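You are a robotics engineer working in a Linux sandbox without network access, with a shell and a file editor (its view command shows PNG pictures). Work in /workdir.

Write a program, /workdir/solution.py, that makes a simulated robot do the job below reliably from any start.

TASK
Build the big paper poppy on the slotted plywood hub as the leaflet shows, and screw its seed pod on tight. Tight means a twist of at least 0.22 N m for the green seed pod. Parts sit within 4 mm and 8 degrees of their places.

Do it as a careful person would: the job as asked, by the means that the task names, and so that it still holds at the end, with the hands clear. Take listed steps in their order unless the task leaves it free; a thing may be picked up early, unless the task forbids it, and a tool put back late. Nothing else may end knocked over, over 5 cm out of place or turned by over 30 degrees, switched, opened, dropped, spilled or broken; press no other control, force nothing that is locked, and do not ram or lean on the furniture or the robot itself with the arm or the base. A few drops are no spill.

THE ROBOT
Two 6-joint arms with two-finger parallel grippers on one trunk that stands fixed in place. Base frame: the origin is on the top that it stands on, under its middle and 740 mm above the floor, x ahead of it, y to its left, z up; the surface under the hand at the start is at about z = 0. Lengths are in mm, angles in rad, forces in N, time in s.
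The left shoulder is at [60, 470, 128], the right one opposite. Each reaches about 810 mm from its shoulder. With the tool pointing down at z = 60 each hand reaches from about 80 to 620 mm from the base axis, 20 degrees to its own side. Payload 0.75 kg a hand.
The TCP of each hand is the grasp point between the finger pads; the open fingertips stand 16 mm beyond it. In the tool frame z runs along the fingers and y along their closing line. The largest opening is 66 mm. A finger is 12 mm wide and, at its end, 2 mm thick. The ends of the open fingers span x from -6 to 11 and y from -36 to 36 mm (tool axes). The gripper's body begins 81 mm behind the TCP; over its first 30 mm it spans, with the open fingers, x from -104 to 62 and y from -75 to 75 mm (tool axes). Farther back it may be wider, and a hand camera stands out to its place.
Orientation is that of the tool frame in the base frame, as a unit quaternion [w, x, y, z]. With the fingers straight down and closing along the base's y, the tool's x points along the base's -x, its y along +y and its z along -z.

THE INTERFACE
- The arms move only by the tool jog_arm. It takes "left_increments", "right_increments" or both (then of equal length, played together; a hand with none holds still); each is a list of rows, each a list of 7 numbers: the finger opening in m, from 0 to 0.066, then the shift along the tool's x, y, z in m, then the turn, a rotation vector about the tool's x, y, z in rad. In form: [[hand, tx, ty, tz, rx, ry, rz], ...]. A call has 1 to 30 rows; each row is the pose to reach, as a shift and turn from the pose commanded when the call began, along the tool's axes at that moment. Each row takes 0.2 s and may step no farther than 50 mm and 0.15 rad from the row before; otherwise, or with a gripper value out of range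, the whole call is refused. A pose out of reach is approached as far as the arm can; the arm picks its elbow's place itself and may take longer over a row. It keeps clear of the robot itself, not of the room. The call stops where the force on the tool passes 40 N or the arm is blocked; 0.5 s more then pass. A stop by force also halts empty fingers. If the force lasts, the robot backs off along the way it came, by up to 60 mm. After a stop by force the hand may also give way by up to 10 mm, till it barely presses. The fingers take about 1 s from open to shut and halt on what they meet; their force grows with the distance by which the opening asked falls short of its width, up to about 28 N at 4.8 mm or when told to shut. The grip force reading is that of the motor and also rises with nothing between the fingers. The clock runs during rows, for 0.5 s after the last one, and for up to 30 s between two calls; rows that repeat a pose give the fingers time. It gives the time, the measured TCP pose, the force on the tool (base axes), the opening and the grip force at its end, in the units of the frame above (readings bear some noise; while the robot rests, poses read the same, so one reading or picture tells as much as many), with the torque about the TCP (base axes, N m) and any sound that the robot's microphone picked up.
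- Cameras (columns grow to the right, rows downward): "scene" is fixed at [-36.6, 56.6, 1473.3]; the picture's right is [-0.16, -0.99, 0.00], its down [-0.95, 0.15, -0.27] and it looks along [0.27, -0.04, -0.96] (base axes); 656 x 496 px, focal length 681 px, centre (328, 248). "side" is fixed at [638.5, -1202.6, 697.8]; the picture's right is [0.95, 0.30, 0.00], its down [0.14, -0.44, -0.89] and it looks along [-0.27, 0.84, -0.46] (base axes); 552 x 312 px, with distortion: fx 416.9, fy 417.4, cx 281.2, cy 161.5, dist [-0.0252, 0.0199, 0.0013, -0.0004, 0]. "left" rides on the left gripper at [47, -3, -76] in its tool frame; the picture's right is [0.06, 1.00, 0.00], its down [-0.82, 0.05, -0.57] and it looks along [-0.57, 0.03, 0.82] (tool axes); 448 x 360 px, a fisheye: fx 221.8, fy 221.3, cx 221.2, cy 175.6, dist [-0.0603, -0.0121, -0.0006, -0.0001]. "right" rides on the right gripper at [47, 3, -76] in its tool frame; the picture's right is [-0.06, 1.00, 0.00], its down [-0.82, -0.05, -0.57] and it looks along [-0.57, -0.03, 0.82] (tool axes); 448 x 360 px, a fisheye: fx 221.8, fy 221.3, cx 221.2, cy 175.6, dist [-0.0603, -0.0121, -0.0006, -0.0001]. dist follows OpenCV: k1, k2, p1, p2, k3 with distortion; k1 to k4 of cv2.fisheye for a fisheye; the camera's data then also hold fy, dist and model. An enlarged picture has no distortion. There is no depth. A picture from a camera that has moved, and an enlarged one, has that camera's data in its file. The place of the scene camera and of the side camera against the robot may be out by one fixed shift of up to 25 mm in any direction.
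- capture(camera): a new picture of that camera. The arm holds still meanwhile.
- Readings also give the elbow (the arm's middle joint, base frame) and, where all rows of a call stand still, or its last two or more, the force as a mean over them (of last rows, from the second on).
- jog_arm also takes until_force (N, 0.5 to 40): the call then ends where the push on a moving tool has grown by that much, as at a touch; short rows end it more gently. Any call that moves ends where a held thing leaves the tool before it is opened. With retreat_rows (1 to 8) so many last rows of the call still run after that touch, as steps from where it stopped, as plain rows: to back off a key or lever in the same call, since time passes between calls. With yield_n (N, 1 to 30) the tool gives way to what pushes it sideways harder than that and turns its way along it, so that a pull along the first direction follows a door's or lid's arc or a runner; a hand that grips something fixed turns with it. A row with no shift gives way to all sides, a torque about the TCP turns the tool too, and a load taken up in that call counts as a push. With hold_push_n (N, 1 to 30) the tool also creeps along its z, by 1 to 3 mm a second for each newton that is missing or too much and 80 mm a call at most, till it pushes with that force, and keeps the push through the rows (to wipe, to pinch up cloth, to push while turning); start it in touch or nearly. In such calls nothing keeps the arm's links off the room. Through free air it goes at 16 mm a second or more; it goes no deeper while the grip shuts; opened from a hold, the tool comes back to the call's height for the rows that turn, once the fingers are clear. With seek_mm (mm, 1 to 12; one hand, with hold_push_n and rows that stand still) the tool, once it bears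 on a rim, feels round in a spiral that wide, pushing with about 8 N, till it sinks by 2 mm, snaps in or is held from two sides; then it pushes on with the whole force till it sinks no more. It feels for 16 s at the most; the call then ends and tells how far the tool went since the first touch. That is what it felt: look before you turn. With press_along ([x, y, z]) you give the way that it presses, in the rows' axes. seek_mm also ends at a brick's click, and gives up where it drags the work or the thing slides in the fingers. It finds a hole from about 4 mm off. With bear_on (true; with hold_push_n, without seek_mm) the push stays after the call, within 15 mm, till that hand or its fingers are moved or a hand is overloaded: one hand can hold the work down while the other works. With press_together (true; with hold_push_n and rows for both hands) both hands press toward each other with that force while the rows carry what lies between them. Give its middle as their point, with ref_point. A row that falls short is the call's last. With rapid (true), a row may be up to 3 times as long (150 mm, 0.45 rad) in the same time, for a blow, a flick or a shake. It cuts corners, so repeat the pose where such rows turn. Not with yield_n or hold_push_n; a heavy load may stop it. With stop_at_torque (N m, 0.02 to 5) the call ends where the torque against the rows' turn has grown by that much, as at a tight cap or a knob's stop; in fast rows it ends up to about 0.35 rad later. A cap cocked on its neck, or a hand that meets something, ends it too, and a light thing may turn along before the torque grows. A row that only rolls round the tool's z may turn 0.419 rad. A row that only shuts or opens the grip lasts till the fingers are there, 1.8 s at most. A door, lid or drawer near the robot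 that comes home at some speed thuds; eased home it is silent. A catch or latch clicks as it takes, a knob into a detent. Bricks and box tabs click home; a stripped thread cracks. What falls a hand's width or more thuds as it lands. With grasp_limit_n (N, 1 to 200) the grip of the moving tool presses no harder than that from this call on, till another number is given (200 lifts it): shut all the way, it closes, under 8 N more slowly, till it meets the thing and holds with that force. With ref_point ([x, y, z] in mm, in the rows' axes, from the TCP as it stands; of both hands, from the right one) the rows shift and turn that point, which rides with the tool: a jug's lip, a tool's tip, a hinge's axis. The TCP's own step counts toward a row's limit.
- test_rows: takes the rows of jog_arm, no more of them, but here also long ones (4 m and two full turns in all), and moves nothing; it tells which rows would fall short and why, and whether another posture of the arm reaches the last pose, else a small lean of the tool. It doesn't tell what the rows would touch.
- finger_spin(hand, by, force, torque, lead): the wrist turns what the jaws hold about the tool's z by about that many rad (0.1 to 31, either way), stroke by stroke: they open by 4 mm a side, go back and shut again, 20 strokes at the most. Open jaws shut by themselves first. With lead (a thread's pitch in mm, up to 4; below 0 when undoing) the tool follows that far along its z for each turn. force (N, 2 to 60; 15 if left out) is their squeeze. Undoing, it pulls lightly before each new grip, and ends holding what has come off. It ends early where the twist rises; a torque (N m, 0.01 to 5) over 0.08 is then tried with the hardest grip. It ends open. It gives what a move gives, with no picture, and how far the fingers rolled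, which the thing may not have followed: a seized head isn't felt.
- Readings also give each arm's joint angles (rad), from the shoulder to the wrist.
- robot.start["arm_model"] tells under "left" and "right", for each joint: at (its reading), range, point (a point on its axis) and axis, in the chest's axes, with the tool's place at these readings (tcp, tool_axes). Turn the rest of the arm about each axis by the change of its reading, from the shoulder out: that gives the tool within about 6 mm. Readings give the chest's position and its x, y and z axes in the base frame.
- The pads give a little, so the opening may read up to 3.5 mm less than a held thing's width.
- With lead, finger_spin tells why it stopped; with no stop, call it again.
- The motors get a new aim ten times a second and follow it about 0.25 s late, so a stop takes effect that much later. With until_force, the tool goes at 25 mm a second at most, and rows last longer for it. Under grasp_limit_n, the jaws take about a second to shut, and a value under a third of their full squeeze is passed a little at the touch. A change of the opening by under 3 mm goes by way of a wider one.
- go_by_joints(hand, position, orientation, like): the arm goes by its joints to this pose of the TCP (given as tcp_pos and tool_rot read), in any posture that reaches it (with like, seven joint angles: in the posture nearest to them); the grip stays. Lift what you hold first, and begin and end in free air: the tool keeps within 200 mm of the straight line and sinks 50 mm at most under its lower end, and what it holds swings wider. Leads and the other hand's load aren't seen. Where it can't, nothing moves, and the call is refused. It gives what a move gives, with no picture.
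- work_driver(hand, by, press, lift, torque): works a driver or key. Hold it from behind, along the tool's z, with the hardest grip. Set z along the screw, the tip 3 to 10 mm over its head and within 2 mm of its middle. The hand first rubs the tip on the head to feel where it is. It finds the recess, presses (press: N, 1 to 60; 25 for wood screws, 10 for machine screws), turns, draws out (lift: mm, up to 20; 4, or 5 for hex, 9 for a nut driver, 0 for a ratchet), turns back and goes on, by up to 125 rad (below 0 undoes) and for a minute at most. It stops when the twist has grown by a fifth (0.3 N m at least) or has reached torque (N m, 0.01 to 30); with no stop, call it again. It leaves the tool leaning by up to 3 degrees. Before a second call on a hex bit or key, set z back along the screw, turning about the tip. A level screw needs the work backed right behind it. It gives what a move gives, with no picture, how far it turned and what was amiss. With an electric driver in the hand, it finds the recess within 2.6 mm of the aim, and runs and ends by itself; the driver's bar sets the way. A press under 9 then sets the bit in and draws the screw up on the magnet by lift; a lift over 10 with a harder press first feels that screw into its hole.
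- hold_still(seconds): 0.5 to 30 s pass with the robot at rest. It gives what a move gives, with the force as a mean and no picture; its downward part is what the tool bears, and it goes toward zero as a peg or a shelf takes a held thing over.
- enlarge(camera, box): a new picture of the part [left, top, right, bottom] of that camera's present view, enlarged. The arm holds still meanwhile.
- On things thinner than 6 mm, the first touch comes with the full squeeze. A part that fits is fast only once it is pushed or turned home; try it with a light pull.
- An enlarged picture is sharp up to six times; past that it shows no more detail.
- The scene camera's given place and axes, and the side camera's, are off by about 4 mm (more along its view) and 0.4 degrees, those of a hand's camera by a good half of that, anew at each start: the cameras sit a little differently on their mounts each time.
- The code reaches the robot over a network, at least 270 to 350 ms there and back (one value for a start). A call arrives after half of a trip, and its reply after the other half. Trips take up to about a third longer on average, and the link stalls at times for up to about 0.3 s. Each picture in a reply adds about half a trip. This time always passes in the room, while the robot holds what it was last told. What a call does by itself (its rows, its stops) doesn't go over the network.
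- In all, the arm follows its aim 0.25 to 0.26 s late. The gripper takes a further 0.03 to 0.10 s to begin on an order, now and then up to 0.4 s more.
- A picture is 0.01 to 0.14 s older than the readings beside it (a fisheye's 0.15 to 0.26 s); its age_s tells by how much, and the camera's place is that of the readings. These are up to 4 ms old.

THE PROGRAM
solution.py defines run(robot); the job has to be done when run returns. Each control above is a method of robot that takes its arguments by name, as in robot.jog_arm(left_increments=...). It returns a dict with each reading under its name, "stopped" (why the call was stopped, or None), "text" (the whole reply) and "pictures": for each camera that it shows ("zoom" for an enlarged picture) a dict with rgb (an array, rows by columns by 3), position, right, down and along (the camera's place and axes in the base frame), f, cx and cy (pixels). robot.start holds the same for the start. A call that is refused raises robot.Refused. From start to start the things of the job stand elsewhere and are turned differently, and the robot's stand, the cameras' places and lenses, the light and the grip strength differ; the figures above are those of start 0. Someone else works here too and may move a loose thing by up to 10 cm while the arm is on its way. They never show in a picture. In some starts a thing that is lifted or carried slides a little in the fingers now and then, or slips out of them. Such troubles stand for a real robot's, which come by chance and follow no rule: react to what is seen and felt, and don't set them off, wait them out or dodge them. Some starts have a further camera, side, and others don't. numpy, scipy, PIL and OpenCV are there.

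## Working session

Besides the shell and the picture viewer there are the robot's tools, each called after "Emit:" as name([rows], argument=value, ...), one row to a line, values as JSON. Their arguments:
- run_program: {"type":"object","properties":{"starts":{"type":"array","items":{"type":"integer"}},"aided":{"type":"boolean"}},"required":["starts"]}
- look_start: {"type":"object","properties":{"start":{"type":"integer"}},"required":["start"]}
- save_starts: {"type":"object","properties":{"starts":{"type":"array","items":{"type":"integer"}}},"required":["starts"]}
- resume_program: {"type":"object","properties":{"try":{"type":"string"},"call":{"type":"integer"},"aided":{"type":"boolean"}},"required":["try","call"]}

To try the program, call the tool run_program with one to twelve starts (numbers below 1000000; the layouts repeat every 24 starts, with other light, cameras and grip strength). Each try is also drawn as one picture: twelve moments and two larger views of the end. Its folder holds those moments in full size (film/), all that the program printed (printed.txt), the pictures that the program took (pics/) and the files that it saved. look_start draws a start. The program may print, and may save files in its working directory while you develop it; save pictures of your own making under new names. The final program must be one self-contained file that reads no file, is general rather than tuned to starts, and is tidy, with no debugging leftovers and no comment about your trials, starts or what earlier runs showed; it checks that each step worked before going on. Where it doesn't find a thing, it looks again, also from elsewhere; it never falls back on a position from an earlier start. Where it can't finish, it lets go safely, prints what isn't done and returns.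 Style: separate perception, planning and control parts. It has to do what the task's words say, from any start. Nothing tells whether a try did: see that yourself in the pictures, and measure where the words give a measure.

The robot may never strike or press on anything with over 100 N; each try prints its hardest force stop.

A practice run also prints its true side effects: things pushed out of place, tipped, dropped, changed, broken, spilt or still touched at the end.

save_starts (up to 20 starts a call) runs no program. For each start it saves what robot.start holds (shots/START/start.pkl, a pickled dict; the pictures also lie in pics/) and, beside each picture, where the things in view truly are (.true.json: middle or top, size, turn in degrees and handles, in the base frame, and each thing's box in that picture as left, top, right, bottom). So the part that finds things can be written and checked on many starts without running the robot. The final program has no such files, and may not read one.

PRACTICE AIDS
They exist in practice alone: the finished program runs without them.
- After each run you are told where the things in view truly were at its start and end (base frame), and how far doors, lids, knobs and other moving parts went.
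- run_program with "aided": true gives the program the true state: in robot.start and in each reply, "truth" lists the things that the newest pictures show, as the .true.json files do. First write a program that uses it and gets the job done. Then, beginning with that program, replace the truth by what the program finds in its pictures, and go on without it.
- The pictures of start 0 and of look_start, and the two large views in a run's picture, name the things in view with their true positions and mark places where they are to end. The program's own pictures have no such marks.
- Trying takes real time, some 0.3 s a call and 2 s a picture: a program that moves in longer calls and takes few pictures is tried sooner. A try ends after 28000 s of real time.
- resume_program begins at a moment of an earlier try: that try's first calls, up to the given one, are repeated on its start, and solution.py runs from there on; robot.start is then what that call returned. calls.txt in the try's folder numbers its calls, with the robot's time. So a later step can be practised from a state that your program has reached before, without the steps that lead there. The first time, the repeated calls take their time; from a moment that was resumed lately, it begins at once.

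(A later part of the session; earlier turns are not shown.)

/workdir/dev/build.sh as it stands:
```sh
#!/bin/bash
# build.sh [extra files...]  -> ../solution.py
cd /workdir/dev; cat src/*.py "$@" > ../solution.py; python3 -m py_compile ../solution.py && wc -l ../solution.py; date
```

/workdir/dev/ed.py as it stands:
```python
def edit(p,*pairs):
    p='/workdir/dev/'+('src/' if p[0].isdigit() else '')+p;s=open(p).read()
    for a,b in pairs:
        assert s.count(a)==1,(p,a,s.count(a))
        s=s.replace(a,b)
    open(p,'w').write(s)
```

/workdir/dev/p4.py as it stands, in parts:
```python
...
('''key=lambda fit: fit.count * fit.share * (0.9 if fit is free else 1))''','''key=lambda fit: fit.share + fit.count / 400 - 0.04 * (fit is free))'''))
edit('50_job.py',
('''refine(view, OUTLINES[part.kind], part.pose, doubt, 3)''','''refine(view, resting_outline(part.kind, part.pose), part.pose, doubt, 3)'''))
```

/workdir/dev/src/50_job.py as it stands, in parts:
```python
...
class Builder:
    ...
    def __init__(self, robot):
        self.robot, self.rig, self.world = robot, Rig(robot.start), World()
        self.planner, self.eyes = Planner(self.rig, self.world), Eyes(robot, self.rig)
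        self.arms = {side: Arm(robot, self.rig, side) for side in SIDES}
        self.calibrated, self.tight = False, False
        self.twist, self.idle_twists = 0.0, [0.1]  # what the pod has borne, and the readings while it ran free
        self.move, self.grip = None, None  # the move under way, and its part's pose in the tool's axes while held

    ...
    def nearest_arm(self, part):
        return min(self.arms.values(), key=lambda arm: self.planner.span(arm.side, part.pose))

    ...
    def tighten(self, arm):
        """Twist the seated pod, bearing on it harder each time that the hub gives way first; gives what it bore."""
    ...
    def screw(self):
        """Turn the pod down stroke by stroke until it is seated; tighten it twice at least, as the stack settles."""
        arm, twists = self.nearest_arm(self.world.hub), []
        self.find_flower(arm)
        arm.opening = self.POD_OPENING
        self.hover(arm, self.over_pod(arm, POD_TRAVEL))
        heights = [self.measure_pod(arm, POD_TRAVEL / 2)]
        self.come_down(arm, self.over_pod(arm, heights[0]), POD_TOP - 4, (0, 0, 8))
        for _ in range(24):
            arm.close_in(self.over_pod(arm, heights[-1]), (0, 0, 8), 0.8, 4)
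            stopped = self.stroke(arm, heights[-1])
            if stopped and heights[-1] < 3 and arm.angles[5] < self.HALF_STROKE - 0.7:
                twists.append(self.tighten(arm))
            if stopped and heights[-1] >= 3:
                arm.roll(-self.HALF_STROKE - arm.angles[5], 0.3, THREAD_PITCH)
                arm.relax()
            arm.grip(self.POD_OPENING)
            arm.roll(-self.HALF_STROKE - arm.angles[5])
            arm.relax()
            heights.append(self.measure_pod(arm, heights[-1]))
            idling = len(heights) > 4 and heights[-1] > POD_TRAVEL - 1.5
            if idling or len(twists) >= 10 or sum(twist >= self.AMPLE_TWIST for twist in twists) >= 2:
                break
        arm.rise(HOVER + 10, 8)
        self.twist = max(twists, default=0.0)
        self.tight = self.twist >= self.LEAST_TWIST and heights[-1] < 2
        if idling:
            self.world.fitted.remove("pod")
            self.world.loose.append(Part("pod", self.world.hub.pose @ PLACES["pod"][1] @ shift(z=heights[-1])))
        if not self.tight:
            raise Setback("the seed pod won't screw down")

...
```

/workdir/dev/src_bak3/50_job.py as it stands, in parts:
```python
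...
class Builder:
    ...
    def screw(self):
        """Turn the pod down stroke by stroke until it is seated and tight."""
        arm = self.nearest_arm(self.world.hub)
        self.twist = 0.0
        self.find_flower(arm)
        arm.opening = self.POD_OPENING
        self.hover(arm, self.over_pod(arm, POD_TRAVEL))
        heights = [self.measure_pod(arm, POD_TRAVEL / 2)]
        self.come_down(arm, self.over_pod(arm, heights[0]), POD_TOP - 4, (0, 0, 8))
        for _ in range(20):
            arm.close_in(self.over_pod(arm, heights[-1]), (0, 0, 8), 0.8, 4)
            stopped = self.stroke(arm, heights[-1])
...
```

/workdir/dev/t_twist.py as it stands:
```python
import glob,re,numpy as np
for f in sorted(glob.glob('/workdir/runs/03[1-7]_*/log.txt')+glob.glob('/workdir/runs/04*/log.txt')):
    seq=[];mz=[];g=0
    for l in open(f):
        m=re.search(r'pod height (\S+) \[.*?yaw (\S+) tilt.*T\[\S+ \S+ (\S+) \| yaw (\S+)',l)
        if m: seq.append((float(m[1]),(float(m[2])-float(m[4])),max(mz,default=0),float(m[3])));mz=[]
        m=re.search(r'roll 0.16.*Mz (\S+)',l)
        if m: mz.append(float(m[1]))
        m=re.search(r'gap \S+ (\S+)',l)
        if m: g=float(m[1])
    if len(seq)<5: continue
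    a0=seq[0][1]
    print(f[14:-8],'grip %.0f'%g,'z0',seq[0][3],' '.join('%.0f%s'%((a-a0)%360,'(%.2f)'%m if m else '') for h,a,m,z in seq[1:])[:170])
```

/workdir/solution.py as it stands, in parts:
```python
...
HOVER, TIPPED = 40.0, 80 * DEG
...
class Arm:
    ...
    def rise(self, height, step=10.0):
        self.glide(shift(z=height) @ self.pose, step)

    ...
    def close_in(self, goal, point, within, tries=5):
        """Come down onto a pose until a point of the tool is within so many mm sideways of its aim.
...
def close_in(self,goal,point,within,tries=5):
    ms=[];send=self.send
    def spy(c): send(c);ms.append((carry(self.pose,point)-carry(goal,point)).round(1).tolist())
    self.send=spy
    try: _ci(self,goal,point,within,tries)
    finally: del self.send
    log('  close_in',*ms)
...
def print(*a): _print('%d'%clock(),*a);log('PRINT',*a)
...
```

```bash
cd /workdir/dev; python3 t_twist.py | grep ^045; grep -nE "roll|PRINT|gap|pod height" ../runs/045_start17/log.txt | awk -F: '$2+0>1050' | cut -d: -f2- | cut -c1-175 | head -120
```

```text
045_start17 grip 24 z0 58.0 315 269 224 178 133 87 7 9(0.39) 13(0.28) 14(0.43) 15(0.45) 14(0.33) 15(0.47) 15(0.51) 16(0.46) 23(0.40) 27(0.28) 27 27(0.43) 33(0.33) 33(0.36) 33(0.38) 34(0.50) 34(0.37)
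045_start18 grip 23 z0 58.0 314 270 223 178 132 86 8 9(0.36) 10(0.43) 12(0.49) 18(0.34) 24(0.32) 24(0.39) 24 24
045_start48 grip 25 z0 58.0 314 268 223 177 131 86 8 8(0.43) 10(0.49) 10 10 304 2
045_start75 grip 33 z0 58.0 313 267 221 176 130 85 7 15(0.58) 16(0.57) 16 16 310 4
045_start77 grip 20 z0 58.0 315 269 223 177 132 86 7 13(0.33) 18(0.39) 20(0.40) 23(0.37) 24(0.33) 24(0.32) 24(0.39) 26(0.32) 26(0.41) 29(0.35) 29 29
045_start79 grip 33 z0 58.0 314 269 223 178 132 87 9 10(0.49) 11(0.51) 11 11 303 3
045_start82 grip 25 z0 58.0 314 268 222 177 132 86 24 27(0.46) 31(0.33) 32(0.40) 32 32
045_start86 grip 33 z0 58.0 315 269 224 179 133 87 8 16(0.54) 16(0.61) 16 16 309 5
045_start87 grip 24 z0 58.0 314 267 222 176 130 85 8 12(0.38) 13(0.41) 14(0.44) 14 14 318 2
045_start88 grip 20 z0 58.0 314 266 221 175 128 82 7 13(0.29) 13(0.36) 19(0.32) 26(0.28) 26(0.40) 25(0.31) 26(0.40) 32(0.40) 32(0.43) 32 32
045_start94 grip 30 z0 58.0 314 268 222 176 132 86 8 10(0.40) 11(0.47) 11 11 302 5
045_start95 grip 33 z0 58.0 314 269 224 178 133 88 6 15(0.58) 14(0.57) 14 14 307 2
1057   pod height 4.20 [355.9 15.9 -0.1 | yaw 3.0 tilt 0.0] T[358.0 9.0 54.0 | yaw -20.0 tilt 0.0]
1064   gap 32.50 23.80
1068   roll 2.75 (0.4, 1.25) {'stop_at_torque': 0.16} stopped False j6 -0.02 Mz 0.03 [ 2.5 -3.6 16.5] z 81.73
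1070   roll 2.75 (0.4, 1.25) {'stop_at_torque': 0.16} stopped False j6 2.74 Mz 0.06 [-1.   1.7 14.5] z 80.78
1077   pod height 3.14 [355.7 16.7 -0.2 | yaw 2.9 tilt 0.0] T[358.0 10.0 53.0 | yaw 26.0 tilt 0.0]
1082   gap 32.30 24.60
1085   roll 2.75 (0.4, 1.25) {'stop_at_torque': 0.16} stopped False j6 -0.02 Mz 0.05 [-1.3  1.5 14.5] z 79.93
1088   roll 2.75 (0.4, 1.25) {'stop_at_torque': 0.16} stopped False j6 2.74 Mz 0.07 [ 0.6 -0.5 14.6] z 79.36
1096   pod height 2.01 [356.0 17.8 0.1 | yaw 2.7 tilt 0.0] T[358.0 11.0 52.0 | yaw 71.0 tilt 0.0]
1107   gap 32.70 23.90
1115   roll 2.75 (0.1, 1.25) {'stop_at_torque': 0.16} stopped False j6 -0.01 Mz 0.07 [ 0.3 -3.6 15.7] z 77.55
1121   roll 2.75 (0.1, 1.25) {'stop_at_torque': 0.16} stopped False j6 2.74 Mz 0.09 [ 2.8 -3.5 16.1] z 76.60
1129   pod height 0.91 [355.3 19.9 -0.2 | yaw 2.9 tilt 0.0] T[358.0 13.0 51.0 | yaw 117.0 tilt 0.0]
1133   gap 32.60 24.00
1141   roll 2.75 (0.1, 1.25) {'stop_at_torque': 0.16} stopped False j6 -0.01 Mz 0.10 [-1.2  1.2 15.8] z 78.66
1148   roll 2.75 (0.1, 1.25) {'stop_at_torque': 0.16} stopped True j6 2.38 Mz -0.15 [ 2.1 -3.2  1.2] z 74.47
1155   pod height -0.06 [355.2 20.3 -0.3 | yaw 3.9 tilt 0.0] T[358.0 13.0 50.0 | yaw -162.0 tilt 0.0]
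1167   gap 32.40 24.40
1170   roll 2.75 (0.1, 1.25) {'stop_at_torque': 0.16} stopped True j6 -2.67 Mz -0.21 [ 2.2 -2.3  1.4] z 75.23
1174   roll 0.16 (0.03,) {} stopped False j6 -2.53 Mz 0.24 [ 1.5 -2.4 13.3] z 72.95
1178   roll 0.16 (0.03,) {} stopped False j6 -2.39 Mz 0.39 [-1.9  1.8 13.2] z 67.48
1183   pod height 0.16 [354.7 21.6 -0.2 | yaw 6.8 tilt 0.0] T[357.0 15.0 50.0 | yaw -161.0 tilt 0.0]
1190   gap 32.70 24.10
1193   roll 2.75 (0.1, 1.25) {'stop_at_torque': 0.16} stopped True j6 -2.65 Mz -0.14 [ 1.5 -0.6  1.7] z 76.72
1198   roll 0.16 (0.03,) {} stopped False j6 -2.51 Mz 0.17 [ 1.3 -1.8 13.1] z 73.73
1202   roll 0.16 (0.03,) {} stopped False j6 -2.36 Mz 0.28 [ 0.9 -1.  13.4] z 68.19
1205   roll 0.16 (0.03,) {} stopped False j6 -2.22 Mz 0.23 [ 2.  -3.5 17.9] z 65.70
1210   pod height 0.16 [353.3 23.3 0.1 | yaw 8.9 tilt 0.0] T[356.0 17.0 50.0 | yaw -163.0 tilt 0.0]
1219   gap 32.70 23.90
1222   roll 2.75 (0.1, 1.25) {'stop_at_torque': 0.16} stopped True j6 -2.67 Mz -0.14 [ 1.2 -2.   0.5] z 77.03
1227   roll 0.16 (0.03,) {} stopped False j6 -2.52 Mz 0.23 [-1.3 -0.9 12. ] z 74.94
1230   roll 0.16 (0.03,) {} stopped False j6 -2.38 Mz 0.27 [ 0.9 -1.7 14. ] z 72.25
1234   roll 0.16 (0.03,) {} stopped False j6 -2.24 Mz 0.43 [-2.3  1.3 13.1] z 66.32
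1239   pod height 0.01 [352.3 24.6 0.0 | yaw 10.3 tilt 0.0] T[355.0 18.0 50.0 | yaw -162.0 tilt 0.0]
1248   gap 32.50 24.20
1251   roll 2.75 (0.1, 1.25) {'stop_at_torque': 0.16} stopped True j6 -2.67 Mz -0.13 [-0.2 -0.5  1.7] z 76.61
1256   roll 0.16 (0.03,) {} stopped False j6 -2.52 Mz 0.21 [ 2.6 -5.3 14.5] z 73.46
1259   roll 0.16 (0.03,) {} stopped False j6 -2.39 Mz 0.45 [ 3.  -4.8 14. ] z 66.97
1264   pod height 0.07 [351.4 25.5 0.1 | yaw 12.4 tilt 0.0] T[354.0 19.0 50.0 | yaw -161.0 tilt 0.0]
1269   gap 32.60 24.30
1272   roll 2.75 (0.1, 1.25) {'stop_at_torque': 0.16} stopped True j6 -2.69 Mz -0.20 [ 2.4 -2.3  1.4] z 76.55
1277   roll 0.16 (0.03,) {} stopped False j6 -2.55 Mz 0.15 [ 1.8 -3.  11.8] z 73.51
1280   roll 0.16 (0.03,) {} stopped False j6 -2.41 Mz 0.33 [-0.8  0.2 11.5] z 66.04
1285   pod height 0.17 [350.6 26.9 -0.2 | yaw 15.2 tilt 0.0] T[353.0 20.0 50.0 | yaw -158.0 tilt 0.0]
1296   gap 32.60 24.00
1299   roll 2.75 (0.1, 1.25) {'stop_at_torque': 0.16} stopped True j6 -2.71 Mz -0.19 [ 1.7 -1.6  1.2] z 75.70
1303   roll 0.16 (0.03,) {} stopped False j6 -2.56 Mz 0.19 [ 2.  -2.4 13.6] z 73.33
1307   roll 0.16 (0.03,) {} stopped False j6 -2.43 Mz 0.47 [-0.4 -2.  13.3] z 67.34
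1312   pod height 0.09 [349.7 30.2 -0.3 | yaw 17.6 tilt 0.0] T[352.0 23.0 50.0 | yaw -156.0 tilt 0.0]
1319   gap 32.60 24.30
1322   roll 2.75 (0.1, 1.25) {'stop_at_torque': 0.16} stopped True j6 -2.72 Mz -0.20 [ 2.2 -3.5  2.1] z 73.98
1327   roll 0.16 (0.03,) {} stopped False j6 -2.57 Mz 0.22 [ 1.1 -2.7 13.1] z 71.51
1330   roll 0.16 (0.03,) {} stopped False j6 -2.44 Mz 0.51 [-2.2  1.6 13.5] z 66.11
1335   pod height 0.06 [349.4 31.4 -0.1 | yaw 18.0 tilt 0.0] T[352.0 25.0 50.0 | yaw -156.0 tilt 0.0]
1346   gap 32.70 24.10
1349   roll 2.75 (0.1, 1.25) {'stop_at_torque': 0.16} stopped True j6 -2.72 Mz -0.23 [ 2.3 -3.   1.4] z 75.49
1354   roll 0.16 (0.03,) {} stopped False j6 -2.58 Mz 0.25 [ 1.1 -1.3 12.6] z 72.42
1358   roll 0.16 (0.03,) {} stopped False j6 -2.44 Mz 0.46 [ 0.3 -2.  13.2] z 67.09
1363   pod height 0.01 [349.0 32.9 0.3 | yaw 20.7 tilt 0.0] T[352.0 26.0 50.0 | yaw -154.0 tilt 0.0]
1374   gap 32.40 24.10
1377   roll 2.75 (0.1, 1.25) {'stop_at_torque': 0.16} stopped True j6 -2.71 Mz -0.18 [ 2.1 -2.3  2. ] z 77.67
1382   roll 0.16 (0.03,) {} stopped False j6 -2.58 Mz 0.29 [ 1.3 -2.5 13.1] z 74.98
1385   roll 0.16 (0.03,) {} stopped False j6 -2.43 Mz 0.23 [-0.6 -2.4 14.5] z 71.12
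1389   roll 0.16 (0.03,) {} stopped False j6 -2.29 Mz 0.40 [-1.6  1.4 15.7] z 66.00
1394   pod height 0.24 [352.0 34.1 -0.3 | yaw 25.1 tilt 0.0] T[355.0 27.0 50.0 | yaw -157.0 tilt 0.0]
1399   gap 32.80 23.60
1402   roll 2.75 (0.1, 1.25) {'stop_at_torque': 0.16} stopped True j6 -2.71 Mz -0.17 [ 1.9 -0.8 -1. ] z 77.07
1407   roll 0.16 (0.03,) {} stopped False j6 -2.56 Mz 0.20 [ 1.3 -2.9 13.8] z 74.25
1410   roll 0.16 (0.03,) {} stopped False j6 -2.42 Mz 0.24 [-0.6 -0.4 14.4] z 68.03
1414   roll 0.16 (0.03,) {} stopped False j6 -2.27 Mz 0.28 [ 0.  -0.1 17.3] z 65.65
1419   pod height 0.05 [357.5 32.6 -0.2 | yaw 28.1 tilt 0.0] T[360.0 26.0 50.0 | yaw -158.0 tilt 0.0]
1422 PRINT Setback: the seed pod won't screw down.
1447   pod height 0.85 [358.1 32.8 -0.0 | yaw 28.2 tilt 0.0] T[360.0 26.0 50.0 | yaw -158.0 tilt 0.0]
1458   gap 32.30 24.40
1460   roll 2.75 (0.1, 1.25) {'stop_at_torque': 0.16} stopped True j6 -2.71 Mz -0.17 [ 1.  -1.   0.1] z 75.35
1465   roll 0.16 (0.03,) {} stopped False j6 -2.56 Mz 0.17 [ 1.8 -2.5 12.6] z 72.56
1469   roll 0.16 (0.03,) {} stopped False j6 -2.42 Mz 0.43 [-2.5  1.1 12.8] z 67.42
1474   pod height 0.16 [355.3 35.3 -0.0 | yaw 28.7 tilt 0.0] T[358.0 28.0 50.0 | yaw -157.0 tilt 0.0]
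1478   gap 32.20 24.00
1481   roll 2.75 (0.1, 1.25) {'stop_at_torque': 0.16} stopped True j6 -2.70 Mz -0.15 [ 1.  -0.5  0.4] z 77.28
1486   roll 0.16 (0.03,) {} stopped False j6 -2.56 Mz 0.22 [-0.1 -0.4 13.8] z 74.11
1490   roll 0.16 (0.03,) {} stopped False j6 -2.42 Mz 0.33 [ 3.3 -4.2 16.1] z 71.23
1493   roll 0.16 (0.03,) {} stopped False j6 -2.29 Mz 0.29 [ 1.8 -3.5 16.2] z 65.30
1499   pod height 0.36 [359.0 35.3 -0.2 | yaw 33.4 tilt 0.0] T[362.0 29.0 50.0 | yaw -158.0 tilt 0.0]
1506   gap 32.80 24.20
1508   roll 2.75 (0.1, 1.25) {'stop_at_torque': 0.16} stopped True j6 -2.71 Mz -0.21 [ 4.  -3.8  3.3] z 76.28
1513   roll 0.16 (0.03,) {} stopped False j6 -2.56 Mz 0.19 [ 1.9 -3.1 13.2] z 73.57
1517   roll 0.16 (0.03,) {} stopped False j6 -2.42 Mz 0.36 [ 1.9 -3.5 14.1] z 70.82
1521   roll 0.16 (0.03,) {} stopped False j6 -2.28 Mz 0.31 [-0.8 -1.1 14. ] z 65.34
1526   pod height 0.18 [363.9 34.0 -0.4 | yaw 36.8 tilt 0.0] T[367.0 27.0 50.0 | yaw -155.0 tilt 0.0]
1531   gap 32.70 23.50
1533   roll 2.75 (0.1, 1.25) {'stop_at_torque': 0.16} stopped True j6 -2.70 Mz -0.12 [-0.1  0.2  0.2] z 77.32
1538   roll 0.16 (0.03,) {} stopped False j6 -2.56 Mz 0.20 [ 0.7 -0.5 13.1] z 74.01
1542   roll 0.16 (0.03,) {} stopped False j6 -2.42 Mz 0.38 [-1.3 -0.3 11.7] z 66.71
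1547   pod height 0.30 [362.6 35.6 -0.2 | yaw 38.5 tilt 0.0] T[365.0 29.0 50.0 | yaw -153.0 tilt 0.0]
1551   gap 32.70 23.80
1554   roll 2.75 (0.1, 1.25) {'stop_at_torque': 0.16} stopped True j6 -2.72 Mz -0.10 [ 0.2 -1.   0.1] z 75.88
1559   roll 0.16 (0.03,) {} stopped False j6 -2.58 Mz 0.22 [ 0.9 -1.7 12.2] z 72.69
1563   roll 0.16 (0.03,) {} stopped False j6 -2.44 Mz 0.50 [ 1.5 -4.6 16. ] z 66.90
1567   pod height 0.31 [360.5 39.5 -0.5 | yaw 38.4 tilt 0.0] T[363.0 33.0 50.0 | yaw -154.0 tilt 0.0]
1572   gap 32.30 24.10
1575   roll 2.75 (0.1, 1.25) {'stop_at_torque': 0.16} stopped True j6 -2.70 Mz -0.11 [ 0.9 -0.9  1.1] z 76.14
1580   roll 0.16 (0.03,) {} stopped False j6 -2.57 Mz 0.27 [ 0.5 -1.2 14.3] z 73.37
1583   roll 0.16 (0.03,) {} stopped False j6 -2.43 Mz 0.37 [ 2.4 -2.5 12.2] z 65.81
1588   pod height 0.29 [362.9 40.2 -0.3 | yaw 42.3 tilt 0.0] T[366.0 34.0 50.0 | yaw -150.0 tilt 0.0]
1593   gap 32.70 24.40
1596   roll 2.75 (0.1, 1.25) {'stop_at_torque': 0.16} stopped True j6 -2.57 Mz -0.15 [ 0.6 -1.5  0.1] z 75.63
1601   roll 0.16 (0.03,) {} stopped False j6 -2.42 Mz 0.26 [ 1.7 -3.1 13.9] z 72.76
1605   roll 0.16 (0.03,) {} stopped False j6 -2.28 Mz 0.33 [-1.2  1.1 12.6] z 65.92
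1610   pod height 0.37 [361.5 41.9 -0.3 | yaw 43.5 tilt 0.0] T[364.0 35.0 50.0 | yaw -149.0 tilt 0.0]
1615   gap 32.90 23.80
1618   roll 2.75 (0.1, 1.25) {'stop_at_torque': 0.16} stopped True j6 -2.59 Mz -0.17 [ 3.3 -2.5  1.2] z 75.43
1623   roll 0.16 (0.03,) {} stopped False j6 -2.44 Mz 0.21 [ 3.7 -3.9 14.7] z 72.35
1626   roll 0.16 (0.03,) {} stopped False j6 -2.31 Mz 0.40 [ 2.1 -3.6 13.9] z 66.43
1632   pod height 0.37 [361.2 42.7 -0.1 | yaw 44.6 tilt 0.0] T[364.0 36.0 50.0 | yaw -148.0 tilt 0.0]
1636   gap 32.60 24.30
1639   roll 2.75 (0.1, 1.25) {'stop_at_torque': 0.16} stopped True j6 -2.61 Mz -0.13 [ 1.7 -1.6  0. ] z 73.89
1644   roll 0.16 (0.03,) {} stopped False j6 -2.46 Mz 0.27 [-0.4 -1.8 13.1] z 71.12
1648   roll 0.16 (0.03,) {} stopped False j6 -2.32 Mz 0.33 [-0.3 -1.3 12.3] z 65.57
1653   pod height 0.30 [362.7 43.7 -0.4 | yaw 47.0 tilt 0.0] T[365.0 37.0 50.0 | yaw -148.0 tilt 0.0]
```

```bash
cd /workdir/dev; grep -il "crack" ../runs/045_*/log.txt; cp -r src src_bak4; cat > /tmp/e.py <<'EOF'
from ed import edit
edit('50_job.py',
("""        self.twist, self.idle_twists = 0.0, [0.1]  # what the pod has borne, and the readings while it ran free
""","""        self.twists, self.idle_twists = [], [0.1]  # what the pod bore in each round; the readings while it ran free
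"""),
("""        arm, twists = self.nearest_arm(self.world.hub), []
""","""        arm = self.nearest_arm(self.world.hub)
"""),
("""        for _ in range(24):
            arm.close_in(self.over_pod""","""        for _ in range(32):
            arm.close_in(self.over_pod"""),
("""                twists.append(self.tighten(arm))
""","""                self.twists.append(self.tighten(arm))
"""),
("""            if idling or len(twists) >= 10 or sum(twist >= self.AMPLE_TWIST for twist in twists) >= 2:
                break
        arm.rise(HOVER + 10, 8)
        self.twist = max(twists, default=0.0)
        self.tight = self.twist >= self.LEAST_TWIST and heights[-1] < 2
""","""            enough = max(self.twists, default=0.0) >= self.LEAST_TWIST
            ample = sum(twist >= self.AMPLE_TWIST for twist in self.twists) >= 2
            if idling or ample or len(self.twists) >= (10 if enough else 20):
                break
        arm.rise(HOVER + 10, 8)
        self.tight = enough and heights[-1] < 2
"""),
("""has borne a twist of {self.twist:.2f} N m.\"""","""has borne a twist of {max(self.twists):.2f} N m.\""""),
)
EOF
PYTHONPATH=.:$PYTHONPATH python3 /tmp/e.py; ./build.sh; cd /workdir; head -60 solution.py; awk 'length>120' solution.py | wc -l; grep -nE "open\(|pickle|truth|\.json|print\(|self\.twist\b" solution.py
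```

```text
2692 ../solution.py
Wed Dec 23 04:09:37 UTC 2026
"""Build the paper poppy: four large petals, four small petals, the stamen ring, the seed pod.

The file has five parts: geometry, perception, planning, control and the job itself.
Lengths are in mm and angles in rad; a pose is a 4 x 4 matrix in the robot's base frame.
"""
import contextlib
import copy
import itertools
import re
from collections import Counter, namedtuple
from dataclasses import dataclass
from functools import lru_cache

import cv2
import numpy as np
from scipy.interpolate import CubicSpline
from scipy.optimize import least_squares
from scipy.spatial import cKDTree
from scipy.spatial.transform import Rotation

# ======================================================================================
# Geometry: poses, the parts' shapes and the arms' kinematics
# ======================================================================================

DEG = np.pi / 180
UP = np.array([0.0, 0.0, 1.0])
SIDES = ("left", "right")


def rot_x(angle):
    c, s = np.cos(angle), np.sin(angle)
    return np.array([[1, 0, 0], [0, c, -s], [0, s, c]])


def rot_y(angle):
    c, s = np.cos(angle), np.sin(angle)
    return np.array([[c, 0, s], [0, 1, 0], [-s, 0, c]])


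def rot_z(angle):
    c, s = np.cos(angle), np.sin(angle)
    return np.array([[c, -s, 0], [s, c, 0], [0, 0, 1]])


def turn_matrix(vector):
    return cv2.Rodrigues(np.asarray(vector, float))[0]


def turn_vector(matrix):
    return Rotation.from_matrix(matrix[:3, :3]).as_rotvec()


def frame(rotation=None, position=(0, 0, 0)):
    pose = np.eye(4)
    if rotation is not None:
        pose[:3, :3] = rotation
    pose[:3, 3] = position
    return pose


0
2673:                print(f"Setback: {setback}.")
2692:    print(builder.report())
```

```bash
cd /workdir; python3 - <<'EOF'
import ast,builtins,symtable
src=open('solution.py').read()
t=symtable.symtable(src,'s','exec')
top={s.get_name() for s in t.get_symbols() if s.is_assigned() or s.is_imported() or s.is_namespace()}
def walk(t):
    for s in t.get_symbols():
        if s.is_referenced() and (s.is_global() or t.get_type()=='module') and s.get_name() not in top and not hasattr(builtins,s.get_name()): print('undefined',s.get_name(),t.get_name())
    for c in t.get_children(): walk(c)
walk(t);print('ok')
EOF
md5sum solution.py
```

```text
ok
8202b1ef78ea1c611bb0fc6cfc6ca995  solution.py
```

Emit:
run_program(starts=[121,122,124,126,128,129,131,132,133,139,140,141])

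```text
start 121: the program ran to its end; ended at 1160 s after 642 calls; force stops 0; side effects: none; picture: runs/046_start121/film.png
truly, at the start (base frame, mm): slotted plywood hub middle [301.0, -71.0, 30.0], turned -94.0 degrees; large red petal middle [236.0, 356.0, 14.0], turned -69.0 degrees; large red petal middle [470.0, 410.0, 8.0], turned 18.0 degrees; large red petal middle [285.0, 194.0, 36.0], turned 90.0 degrees; large red petal middle [481.0, 105.0, 20.0], turned 151.0 degrees; small orange petal middle [229.0, -281.0, 15.0], turned -43.0 degrees; small orange petal middle [507.0, -54.0, 9.0], turned 113.0 degrees; small orange petal middle [285.0, -414.0, 53.0], turned -90.0 degrees; small orange petal middle [460.0, -476.0, 9.0], turned 41.0 degrees; black stamen ring middle [101.0, -31.0, 6.0], turned 11.0 degrees; green seed pod middle [140.0, -152.0, 15.0], turned -105.0 degrees; large petal board middle [371.0, 213.0, 14.0], turned -90.0 degrees; small petal board middle [354.0, -304.0, 14.0], turned -90.0 degrees; leaflet middle [702.0, -70.0, 133.0], turned -91.0 degrees
truly, at the end (base frame, mm): slotted plywood hub middle [302.0, -34.0, 30.0], turned -111.0 degrees; large red petal middle [204.0, 4.0, 30.0], turned 159.0 degrees; large red petal middle [264.0, -133.0, 30.0], turned -111.0 degrees; large red petal middle [401.0, -72.0, 30.0], turned -21.0 degrees; large red petal middle [341.0, 64.0, 30.0], turned 69.0 degrees; small orange petal middle [274.0, 32.0, 49.0], turned 113.0 degrees; small orange petal middle [368.0, -7.0, 49.0], turned 22.0 degrees; small orange petal middle [331.0, -100.0, 49.0], turned -66.0 degrees; small orange petal middle [237.0, -63.0, 49.0], turned -156.0 degrees; black stamen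 ring middle [303.0, -34.0, 44.0], turned -134.0 degrees; green seed pod middle [302.0, -34.0, 65.0], turned 35.0 degrees
The poppy is built, and its seed pod has borne a twist of 0.40 N m.

start 122: the program ran to its end; ended at 987 s after 540 calls; force stops 0; side effects: none; picture: runs/046_start122/film.png
truly, at the start (base frame, mm): slotted plywood hub middle [360.0, 73.0, 30.0], turned -99.0 degrees; large red petal middle [269.0, 499.0, 8.0], turned 179.0 degrees; large red petal middle [434.0, 496.0, 8.0], turned -96.0 degrees; large red petal middle [285.0, 294.0, 36.0], turned 90.0 degrees; large red petal middle [457.0, 294.0, 36.0], turned 90.0 degrees; small orange petal middle [123.0, 89.0, 9.0], turned -140.0 degrees; small orange petal middle [458.0, -148.0, 26.0], turned -173.0 degrees; small orange petal middle [339.0, -445.0, 9.0], turned -121.0 degrees; small orange petal middle [156.0, -270.0, 9.0], turned -126.0 degrees; black stamen ring middle [149.0, 320.0, 6.0], turned -33.0 degrees; green seed pod middle [502.0, -4.0, 15.0], turned -96.0 degrees; large petal board middle [371.0, 313.0, 14.0], turned -90.0 degrees; small petal board middle [407.0, -211.0, 14.0], turned -84.0 degrees
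truly, at the end (base frame, mm): slotted plywood hub middle [273.0, -6.0, 30.0], turned -94.0 degrees; large red petal middle [167.0, 1.0, 30.0], turned 176.0 degrees; large red petal middle [378.0, -13.0, 30.0], turned -4.0 degrees; large red petal middle [266.0, -112.0, 30.0], turned -94.0 degrees; large red petal middle [280.0, 100.0, 30.0], turned 86.0 degrees; small orange petal middle [218.0, -53.0, 49.0], turned -139.0 degrees; small orange petal middle [319.0, -60.0, 49.0], turned -49.0 degrees; small orange petal middle [327.0, 41.0, 49.0], turned 41.0 degrees; small orange petal middle [226.0, 48.0, 49.0], turned 131.0 degrees; black stamen ring middle [273.0, -5.0, 44.0], turned -159.0 degrees; green seed pod middle [273.0, -6.0, 65.0], turned 98.0 degrees
The poppy is built, and its seed pod has borne a twist of 0.47 N m.

start 124: the program ran to its end; ended at 1772 s after 818 calls; force stops 0; side effects: none; picture: runs/046_start124/film.png
truly, at the start (base frame, mm): slotted plywood hub middle [347.0, 2.0, 30.0], turned -90.0 degrees; large red petal middle [285.0, 305.0, 20.0], turned 57.0 degrees; large red petal middle [586.0, 476.0, 8.0], turned 143.0 degrees; large red petal middle [163.0, -14.0, 8.0], turned -36.0 degrees; large red petal middle [493.0, 217.0, 18.0], turned -167.0 degrees; small orange petal middle [446.0, -159.0, 12.0], turned -52.0 degrees; small orange petal middle [474.0, -35.0, 9.0], turned -180.0 degrees; small orange petal middle [294.0, -371.0, 11.0], turned 30.0 degrees; small orange petal middle [466.0, -433.0, 9.0], turned 144.0 degrees; black stamen ring middle [511.0, 69.0, 6.0], turned -162.0 degrees; green seed pod middle [221.0, -214.0, 15.0], turned -157.0 degrees; large petal board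 middle [408.0, 253.0, 14.0], turned -88.0 degrees; small petal board middle [354.0, -254.0, 14.0], turned -90.0 degrees; leaflet middle [704.0, -14.0, 133.0], turned -93.0 degrees
truly, at the end (base frame, mm): slotted plywood hub middle [315.0, -18.0, 30.0], turned -101.0 degrees; large red petal middle [336.0, 86.0, 30.0], turned 79.0 degrees; large red petal middle [419.0, -39.0, 30.0], turned -11.0 degrees; large red petal middle [211.0, 3.0, 30.0], turned 169.0 degrees; large red petal middle [295.0, -122.0, 30.0], turned -101.0 degrees; small orange petal middle [375.0, 21.0, 49.0], turned 34.0 degrees; small orange petal middle [355.0, -78.0, 49.0], turned -56.0 degrees; small orange petal middle [276.0, 41.0, 49.0], turned 124.0 degrees; small orange petal middle [256.0, -58.0, 49.0], turned -146.0 degrees; black stamen ring middle [316.0, -19.0, 44.0], turned -173.0 degrees; green seed pod middle [315.0, -18.0, 65.0], turned -2.0 degrees
The poppy is built, and its seed pod has borne a twist of 0.38 N m.

start 126: the program ran to its end; ended at 1094 s after 574 calls; force stops 0; side effects: none; picture: runs/046_start126/film.png
truly, at the start (base frame, mm): slotted plywood hub middle [407.0, -68.0, 30.0], turned -77.0 degrees; large red petal middle [301.0, 495.0, 8.0], turned -46.0 degrees; large red petal middle [570.0, 367.0, 8.0], turned -87.0 degrees; large red petal middle [252.0, 237.0, 36.0], turned 92.0 degrees; large red petal middle [449.0, 156.0, 18.0], turned 89.0 degrees; small orange petal middle [287.0, -243.0, 53.0], turned -96.0 degrees; small orange petal middle [124.0, -236.0, 9.0], turned -93.0 degrees; small orange petal middle [326.0, -399.0, 9.0], turned 177.0 degrees; small orange petal middle [490.0, -292.0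, 9.0], turned -62.0 degrees; black stamen ring middle [165.0, 1.0, 6.0], turned -81.0 degrees; green seed pod middle [263.0, -101.0, 15.0], turned -55.0 degrees; small petal board middle [354.0, -268.0, 14.0], turned -96.0 degrees; large petal board middle [337.0, 258.0, 14.0], turned -88.0 degrees; leaflet middle [646.0, 45.0, 133.0], turned -90.0 degrees
truly, at the end (base frame, mm): slotted plywood hub middle [342.0, -3.0, 30.0], turned -51.0 degrees; large red petal middle [275.0, 79.0, 30.0], turned 129.0 degrees; large red petal middle [260.0, -71.0, 30.0], turned -141.0 degrees; large red petal middle [409.0, -85.0, 30.0], turned -51.0 degrees; large red petal middle [423.0, 65.0, 30.0], turned 39.0 degrees; small orange petal middle [413.0, -10.0, 49.0], turned -6.0 degrees; small orange petal middle [335.0, -74.0, 49.0], turned -96.0 degrees; small orange petal middle [271.0, 4.0, 49.0], turned 174.0 degrees; small orange petal middle [349.0, 68.0, 49.0], turned 84.0 degrees; black stamen ring middle [342.0, -3.0, 44.0], turned 136.0 degrees; green seed pod middle [342.0, -3.0, 65.0], turned 149.0 degrees
The poppy is built, and its seed pod has borne a twist of 0.44 N m.

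start 128: the program ran to its end; ended at 1330 s after 741 calls; force stops 0; side effects: none; picture: runs/046_start128/film.png
truly, at the start (base frame, mm): slotted plywood hub middle [387.0, 98.0, 30.0], turned -97.0 degrees; large red petal middle [268.0, 530.0, 8.0], turned 11.0 degrees; large red petal middle [573.0, 410.0, 8.0], turned 22.0 degrees; large red petal middle [0.0, 176.0, 8.0], turned 176.0 degrees; large red petal middle [396.0, 277.0, 17.0], turned 171.0 degrees; small orange petal middle [97.0, -126.0, 9.0], turned 109.0 degrees; small orange petal middle [425.0, -68.0, 9.0], turned -86.0 degrees; small orange petal middle [279.0, -368.0, 9.0], turned 41.0 degrees; small orange petal middle [444.0, -333.0, 9.0], turned -34.0 degrees; black stamen ring middle [229.0, 129.0, 6.0], turned 44.0 degrees; green seed pod middle [193.0, -18.0, 15.0], turned 30.0 degrees; large petal board middle [321.0, 313.0, 14.0], turned -90.0 degrees; small petal board middle [233.0, -185.0, 14.0], turned -79.0 degrees; leaflet middle [636.0, 35.0, 133.0], turned -92.0 degrees
truly, at the end (base frame, mm): slotted plywood hub middle [232.0, 77.0, 30.0], turned -90.0 degrees; large red petal middle [338.0, 76.0, 30.0], turned 0.0 degrees; large red petal middle [233.0, 183.0, 30.0], turned 90.0 degrees; large red petal middle [126.0, 77.0, 30.0], turned 180.0 degrees; large red petal middle [231.0, -29.0, 30.0], turned -90.0 degrees; small orange petal middle [181.0, 27.0, 49.0], turned -135.0 degrees; small orange petal middle [283.0, 127.0, 49.0], turned 45.0 degrees; small orange petal middle [282.0, 26.0, 49.0], turned -45.0 degrees; small orange petal middle [182.0, 128.0, 49.0], turned 135.0 degrees; black stamen ring middle [232.0, 77.0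, 44.0], turned -72.0 degrees; green seed pod middle [232.0, 77.0, 65.0], turned -137.0 degrees
Setback: the left arm can't reach there.
Setback: the fingers missed the stamen ring.
The poppy is built, and its seed pod has borne a twist of 0.39 N m.

start 129: the program ran to its end; ended at 1233 s after 665 calls; force stops 0; side effects: none; picture: runs/046_start129/film.png
truly, at the start (base frame, mm): slotted plywood hub middle [379.0, -145.0, 30.0], turned 9.0 degrees; large red petal middle [120.0, 285.0, 8.0], turned -128.0 degrees; large red petal middle [635.0, 228.0, 8.0], turned -41.0 degrees; large red petal middle [238.0, 70.0, 12.0], turned 84.0 degrees; large red petal middle [450.0, 73.0, 36.0], turned 88.0 degrees; small orange petal middle [74.0, -240.0, 9.0], turned 81.0 degrees; small orange petal middle [436.0, -351.0, 53.0], turned -88.0 degrees; small orange petal middle [325.0, -616.0, 9.0], turned -93.0 degrees; small orange petal middle [522.0, -523.0, 9.0], turned -79.0 degrees; black stamen ring middle [221.0, -176.0, 6.0], turned 111.0 degrees; green seed pod middle [120.0, -1.0, 15.0], turned 79.0 degrees; large petal board middle [365.0, 96.0, 14.0], turned -92.0 degrees; small petal board middle [368.0, -372.0, 14.0], turned -88.0 degrees; leaflet middle [712.0, -230.0, 133.0], turned -88.0 degrees
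truly, at the end (base frame, mm): slotted plywood hub middle [390.0, -154.0, 30.0], turned 59.0 degrees; large red petal middle [336.0, -246.0, 30.0], turned -121.0 degrees; large red petal middle [482.0, -208.0, 30.0], turned -31.0 degrees; large red petal middle [444.0, -63.0, 30.0], turned 59.0 degrees; large red petal middle [299.0, -101.0, 30.0], turned 149.0 degrees; small orange petal middle [460.0, -137.0, 49.0], turned 14.0 degrees; small orange petal middle [408.0, -224.0, 49.0], turned -76.0 degrees; small orange petal middle [321.0, -172.0, 49.0], turned -166.0 degrees; small orange petal middle [373.0, -85.0, 49.0], turned 104.0 degrees; black stamen ring middle [391.0, -154.0, 44.0], turned -12.0 degrees; green seed pod middle [390.0, -154.0, 65.0], turned -25.0 degrees
The poppy is built, and its seed pod has borne a twist of 0.42 N m.

start 131: the program ran to its end; ended at 1096 s after 610 calls; force stops 0; side effects: none; picture: runs/046_start131/film.png
truly, at the start (base frame, mm): slotted plywood hub middle [474.0, 87.0, 30.0], turned -78.0 degrees; large red petal middle [191.0, 617.0, 8.0], turned 83.0 degrees; large red petal middle [525.0, 617.0, 8.0], turned 92.0 degrees; large red petal middle [203.0, 296.0, 36.0], turned 104.0 degrees; large red petal middle [477.0, 304.0, 8.0], turned -3.0 degrees; small orange petal middle [266.0, -65.0, 19.0], turned -5.0 degrees; small orange petal middle [423.0, -86.0, 53.0], turned -90.0 degrees; small orange petal middle [269.0, -270.0, 9.0], turned -95.0 degrees; small orange petal middle [431.0, -326.0, 9.0], turned -26.0 degrees; black stamen ring middle [215.0, 120.0, 6.0], turned -124.0 degrees; green seed pod middle [106.0, -27.0, 15.0], turned 116.0 degrees; small petal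 board middle [354.0, -104.0, 14.0], turned -90.0 degrees; large petal board middle [282.0, 335.0, 14.0], turned -76.0 degrees; leaflet middle [709.0, 170.0, 133.0], turned -89.0 degrees
truly, at the end (base frame, mm): slotted plywood hub middle [477.0, -327.0, 30.0], turned -39.0 degrees; large red petal middle [393.0, -261.0, 30.0], turned 141.0 degrees; large red petal middle [410.0, -410.0, 30.0], turned -129.0 degrees; large red petal middle [559.0, -394.0, 30.0], turned -39.0 degrees; large red petal middle [543.0, -245.0, 30.0], turned 51.0 degrees; small orange petal middle [405.0, -335.0, 49.0], turned -174.0 degrees; small orange petal middle [484.0, -398.0, 49.0], turned -84.0 degrees; small orange petal middle [548.0, -321.0, 49.0], turned 4.0 degrees; small orange petal middle [468.0, -256.0, 49.0], turned 98.0 degrees; black stamen ring middle [476.0, -327.0, 44.0], turned -154.0 degrees; green seed pod middle [477.0, -327.0, 65.0], turned -28.0 degrees
Setback: the small petal can't be fitted as it sits in the fingers.
The poppy is built, and its seed pod has borne a twist of 0.35 N m.

start 132: the program ran to its end; ended at 1265 s after 674 calls; force stops 0; side effects: none; picture: runs/046_start132/film.png
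truly, at the start (base frame, mm): slotted plywood hub middle [361.0, 194.0, 30.0], turned -8.0 degrees; large red petal middle [224.0, 593.0, 8.0], turned 175.0 degrees; large red petal middle [431.0, 527.0, 10.0], turned -9.0 degrees; large red petal middle [252.0, 377.0, 36.0], turned 91.0 degrees; large red petal middle [424.0, 381.0, 36.0], turned 91.0 degrees; small orange petal middle [136.0, 152.0, 9.0], turned 80.0 degrees; small orange petal middle [541.0, -219.0, 9.0], turned 50.0 degrees; small orange petal middle [218.0, -273.0, 9.0], turned 23.0 degrees; small orange petal middle [180.0, -25.0, 9.0], turned 160.0 degrees; black stamen ring middle [227.0, 248.0, 6.0], turned 84.0 degrees; green seed pod middle [199.0, -170.0, 15.0], turned -73.0 degrees; small petal board middle [354.0, -104.0, 14.0], turned -90.0 degrees; large petal board middle [338.0, 398.0, 14.0], turned -89.0 degrees; leaflet middle [666.0, 190.0, 133.0], turned -90.0 degrees
truly, at the end (base frame, mm): slotted plywood hub middle [388.0, 147.0, 30.0], turned 30.0 degrees; large red petal middle [296.0, 95.0, 30.0], turned -150.0 degrees; large red petal middle [480.0, 200.0, 30.0], turned 30.0 degrees; large red petal middle [336.0, 239.0, 30.0], turned 120.0 degrees; large red petal middle [441.0, 55.0, 30.0], turned -60.0 degrees; small orange petal middle [369.0, 78.0, 49.0], turned -105.0 degrees; small orange petal middle [457.0, 129.0, 49.0], turned -15.0 degrees; small orange petal middle [320.0, 167.0, 49.0], turned 165.0 degrees; small orange petal middle [408.0, 216.0, 49.0], turned 75.0 degrees; black stamen ring middle [389.0, 147.0, 44.0], turned -71.0 degrees; green seed pod middle [388.0, 147.0, 65.0], turned 152.0 degrees
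Setback: the views of the hub disagree.
Setback: the left arm stopped: stopped in row 9 (left hand): the held thing left the tool; the commanded pose is now the measured one.
The poppy is built, and its seed pod has borne a twist of 0.36 N m.

start 133: the program ran to its end; ended at 1110 s after 584 calls; force stops 0; side effects: none; picture: runs/046_start133/film.png
truly, at the start (base frame, mm): slotted plywood hub middle [415.0, -7.0, 30.0], turned -12.0 degrees; large red petal middle [261.0, 505.0, 8.0], turned 85.0 degrees; large red petal middle [478.0, 470.0, 8.0], turned -28.0 degrees; large red petal middle [235.0, 244.0, 36.0], turned 90.0 degrees; large red petal middle [422.0, 227.0, 18.0], turned -167.0 degrees; small orange petal middle [10.0, -247.0, 9.0], turned 145.0 degrees; small orange petal middle [492.0, -245.0, 9.0], turned 47.0 degrees; small orange petal middle [121.0, -10.0, 9.0], turned 171.0 degrees; small orange petal middle [323.0, -522.0, 9.0], turned -63.0 degrees; black stamen ring middle [275.0, 106.0, 6.0], turned 57.0 degrees; green seed pod middle [179.0, -123.0, 15.0], turned 13.0 degrees; small petal board middle [304.0, -254.0, 14.0], turned -90.0 degrees; large petal board middle [321.0, 263.0, 14.0], turned -90.0 degrees; leaflet middle [647.0, 51.0, 133.0], turned -89.0 degrees
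truly, at the end (base frame, mm): slotted plywood hub middle [326.0, 18.0, 30.0], turned -42.0 degrees; large red petal middle [247.0, 89.0, 30.0], turned 138.0 degrees; large red petal middle [255.0, -60.0, 30.0], turned -132.0 degrees; large red petal middle [405.0, -52.0, 30.0], turned -42.0 degrees; large red petal middle [397.0, 97.0, 30.0], turned 48.0 degrees; small orange petal middle [397.0, 22.0, 49.0], turned 3.0 degrees; small orange petal middle [322.0, 90.0, 49.0], turned 93.0 degrees; small orange petal middle [254.0, 15.0, 49.0], turned -177.0 degrees; small orange petal middle [329.0, -53.0, 49.0], turned -87.0 degrees; black stamen ring middle [326.0, 18.0, 44.0], turned -73.0 degrees; green seed pod middle [326.0, 18.0, 65.0], turned 136.0 degrees
The poppy is built, and its seed pod has borne a twist of 0.53 N m.

start 139: the program ran to its end; ended at 1041 s after 580 calls; force stops 0; side effects: none; picture: runs/046_start139/film.png
truly, at the start (base frame, mm): slotted plywood hub middle [424.0, 151.0, 30.0], turned 40.0 degrees; large red petal middle [264.0, 588.0, 8.0], turned 20.0 degrees; large red petal middle [546.0, 556.0, 8.0], turned 96.0 degrees; large red petal middle [250.0, 345.0, 36.0], turned 93.0 degrees; large red petal middle [422.0, 353.0, 36.0], turned 93.0 degrees; small orange petal middle [24.0, 132.0, 9.0], turned 175.0 degrees; small orange petal middle [440.0, -110.0, 9.0], turned -136.0 degrees; small orange petal middle [173.0, -286.0, 9.0], turned -18.0 degrees; small orange petal middle [445.0, -320.0, 9.0], turned 5.0 degrees; black stamen ring middle [233.0, 151.0, 6.0], turned -118.0 degrees; green seed pod middle [182.0, -15.0, 15.0], turned 124.0 degrees; small petal board middle [274.0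, -163.0, 14.0], turned -101.0 degrees; large petal board middle [335.0, 368.0, 14.0], turned -87.0 degrees; leaflet middle [656.0, 112.0, 133.0], turned -89.0 degrees
truly, at the end (base frame, mm): slotted plywood hub middle [252.0, 64.0, 30.0], turned 40.0 degrees; large red petal middle [321.0, -16.0, 30.0], turned -50.0 degrees; large red petal middle [183.0, 145.0, 30.0], turned 130.0 degrees; large red petal middle [332.0, 133.0, 30.0], turned 40.0 degrees; large red petal middle [171.0, -4.0, 30.0], turned -140.0 degrees; small orange petal middle [180.0, 71.0, 49.0], turned 175.0 degrees; small orange petal middle [245.0, -7.0, 49.0], turned -95.0 degrees; small orange petal middle [323.0, 58.0, 49.0], turned -5.0 degrees; small orange petal middle [258.0, 136.0, 49.0], turned 85.0 degrees; black stamen ring middle [252.0, 65.0, 44.0], turned 159.0 degrees; green seed pod middle [252.0, 64.0, 65.0], turned -31.0 degrees
The poppy is built, and its seed pod has borne a twist of 0.47 N m.

start 140: the program ran to its end; ended at 1106 s after 603 calls; force stops 0; side effects: none; picture: runs/046_start140/film.png
truly, at the start (base frame, mm): slotted plywood hub middle [328.0, 117.0, 30.0], turned 120.0 degrees; large red petal middle [328.0, 510.0, 10.0], turned -171.0 degrees; large red petal middle [525.0, 591.0, 8.0], turned -148.0 degrees; large red petal middle [106.0, 310.0, 8.0], turned 115.0 degrees; large red petal middle [484.0, 325.0, 36.0], turned 77.0 degrees; small orange petal middle [159.0, -99.0, 9.0], turned -102.0 degrees; small orange petal middle [494.0, -147.0, 9.0], turned -87.0 degrees; small orange petal middle [528.0, 10.0, 9.0], turned 28.0 degrees; small orange petal middle [449.0, -311.0, 9.0], turned -32.0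 degrees; black stamen ring middle [137.0, 33.0, 6.0], turned 14.0 degrees; green seed pod middle [273.0, -288.0, 15.0], turned -102.0 degrees; small petal board middle [300.0, -108.0, 14.0], turned -84.0 degrees; large petal board middle [404.0, 362.0, 14.0], turned -103.0 degrees; leaflet middle [700.0, 62.0, 133.0], turned -91.0 degrees
truly, at the end (base frame, mm): slotted plywood hub middle [231.0, 72.0, 30.0], turned 129.0 degrees; large red petal middle [165.0, 155.0, 30.0], turned 129.0 degrees; large red petal middle [314.0, 138.0, 30.0], turned 39.0 degrees; large red petal middle [149.0, 6.0, 30.0], turned -141.0 degrees; large red petal middle [297.0, -11.0, 30.0], turned -51.0 degrees; small orange petal middle [302.0, 64.0, 49.0], turned -7.0 degrees; small orange petal middle [239.0, 143.0, 49.0], turned 83.0 degrees; small orange petal middle [223.0, 1.0, 49.0], turned -97.0 degrees; small orange petal middle [160.0, 80.0, 49.0], turned 174.0 degrees; black stamen ring middle [232.0, 72.0, 44.0], turned -127.0 degrees; green seed pod middle [231.0, 72.0, 65.0], turned 132.0 degrees
The poppy is built, and its seed pod has borne a twist of 0.48 N m.

start 141: the program ran to its end; ended at 1490 s after 700 calls; force stops 0; side effects: none; picture: runs/046_start141/film.png
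truly, at the start (base frame, mm): slotted plywood hub middle [473.0, 34.0, 30.0], turned 93.0 degrees; large red petal middle [261.0, 488.0, 8.0], turned 163.0 degrees; large red petal middle [463.0, 405.0, 9.0], turned -43.0 degrees; large red petal middle [268.0, 247.0, 36.0], turned 84.0 degrees; large red petal middle [439.0, 228.0, 36.0], turned 84.0 degrees; small orange petal middle [28.0, -139.0, 9.0], turned 135.0 degrees; small orange petal middle [471.0, -186.0, 11.0], turned -134.0 degrees; small orange petal middle [259.0, -382.0, 9.0], turned 49.0 degrees; small orange petal middle [423.0, -346.0, 9.0], turned 4.0 degrees; black stamen ring middle [272.0, 5.0, 6.0], turned -44.0 degrees; green seed pod middle [186.0, -16.0, 15.0], turned -68.0 degrees; large petal board middle [355.0, 256.0, 14.0], turned -96.0 degrees; small petal board middle [346.0, -184.0, 14.0], turned -99.0 degrees; leaflet middle [701.0, 95.0, 133.0], turned -94.0 degrees
truly, at the end (base frame, mm): slotted plywood hub middle [317.0, -204.0, 51.0], turned 109.0 degrees; large red petal middle [352.0, -303.0, 56.0], turned -72.0 degrees; large red petal middle [217.0, -237.0, 65.0], turned -161.0 degrees; large red petal middle [283.0, -103.0, 46.0], turned 110.0 degrees; large red petal middle [417.0, -171.0, 37.0], turned 19.0 degrees; small orange petal middle [352.0, -138.0, 59.0], turned 64.0 degrees; small orange petal middle [385.0, -233.0, 63.0], turned -27.0 degrees; small orange petal middle [253.0, -170.0, 72.0], turned 154.0 degrees; small orange petal middle [288.0, -268.0, 77.0], turned -116.0 degrees; black stamen ring middle [520.0, -309.0, 6.0], turned 150.0 degrees; green seed pod middle [58.0, 107.0, 15.0], turned -67.0 degrees
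Setback: something has slipped in the right hand.
Setback: a stamen ring isn't where it was.
Setback: the fingers missed the hub.
Setback: the fingers missed the hub.
Setback: the fingers have landed on something.
Setback: the right arm stopped: stopped in row 11 (right hand): the held thing left the tool; the commanded pose is now the measured one.
Setback: the hub isn't where it was.
Setback: the stamen ring can't be fitted as it sits in the fingers.
Setback: the hub isn't where it was.
Setback: the hub isn't where it was.
Not done: 1 x stamen ring not fitted, 1 x seed pod not fitted, the seed pod is not screwed tight.
```

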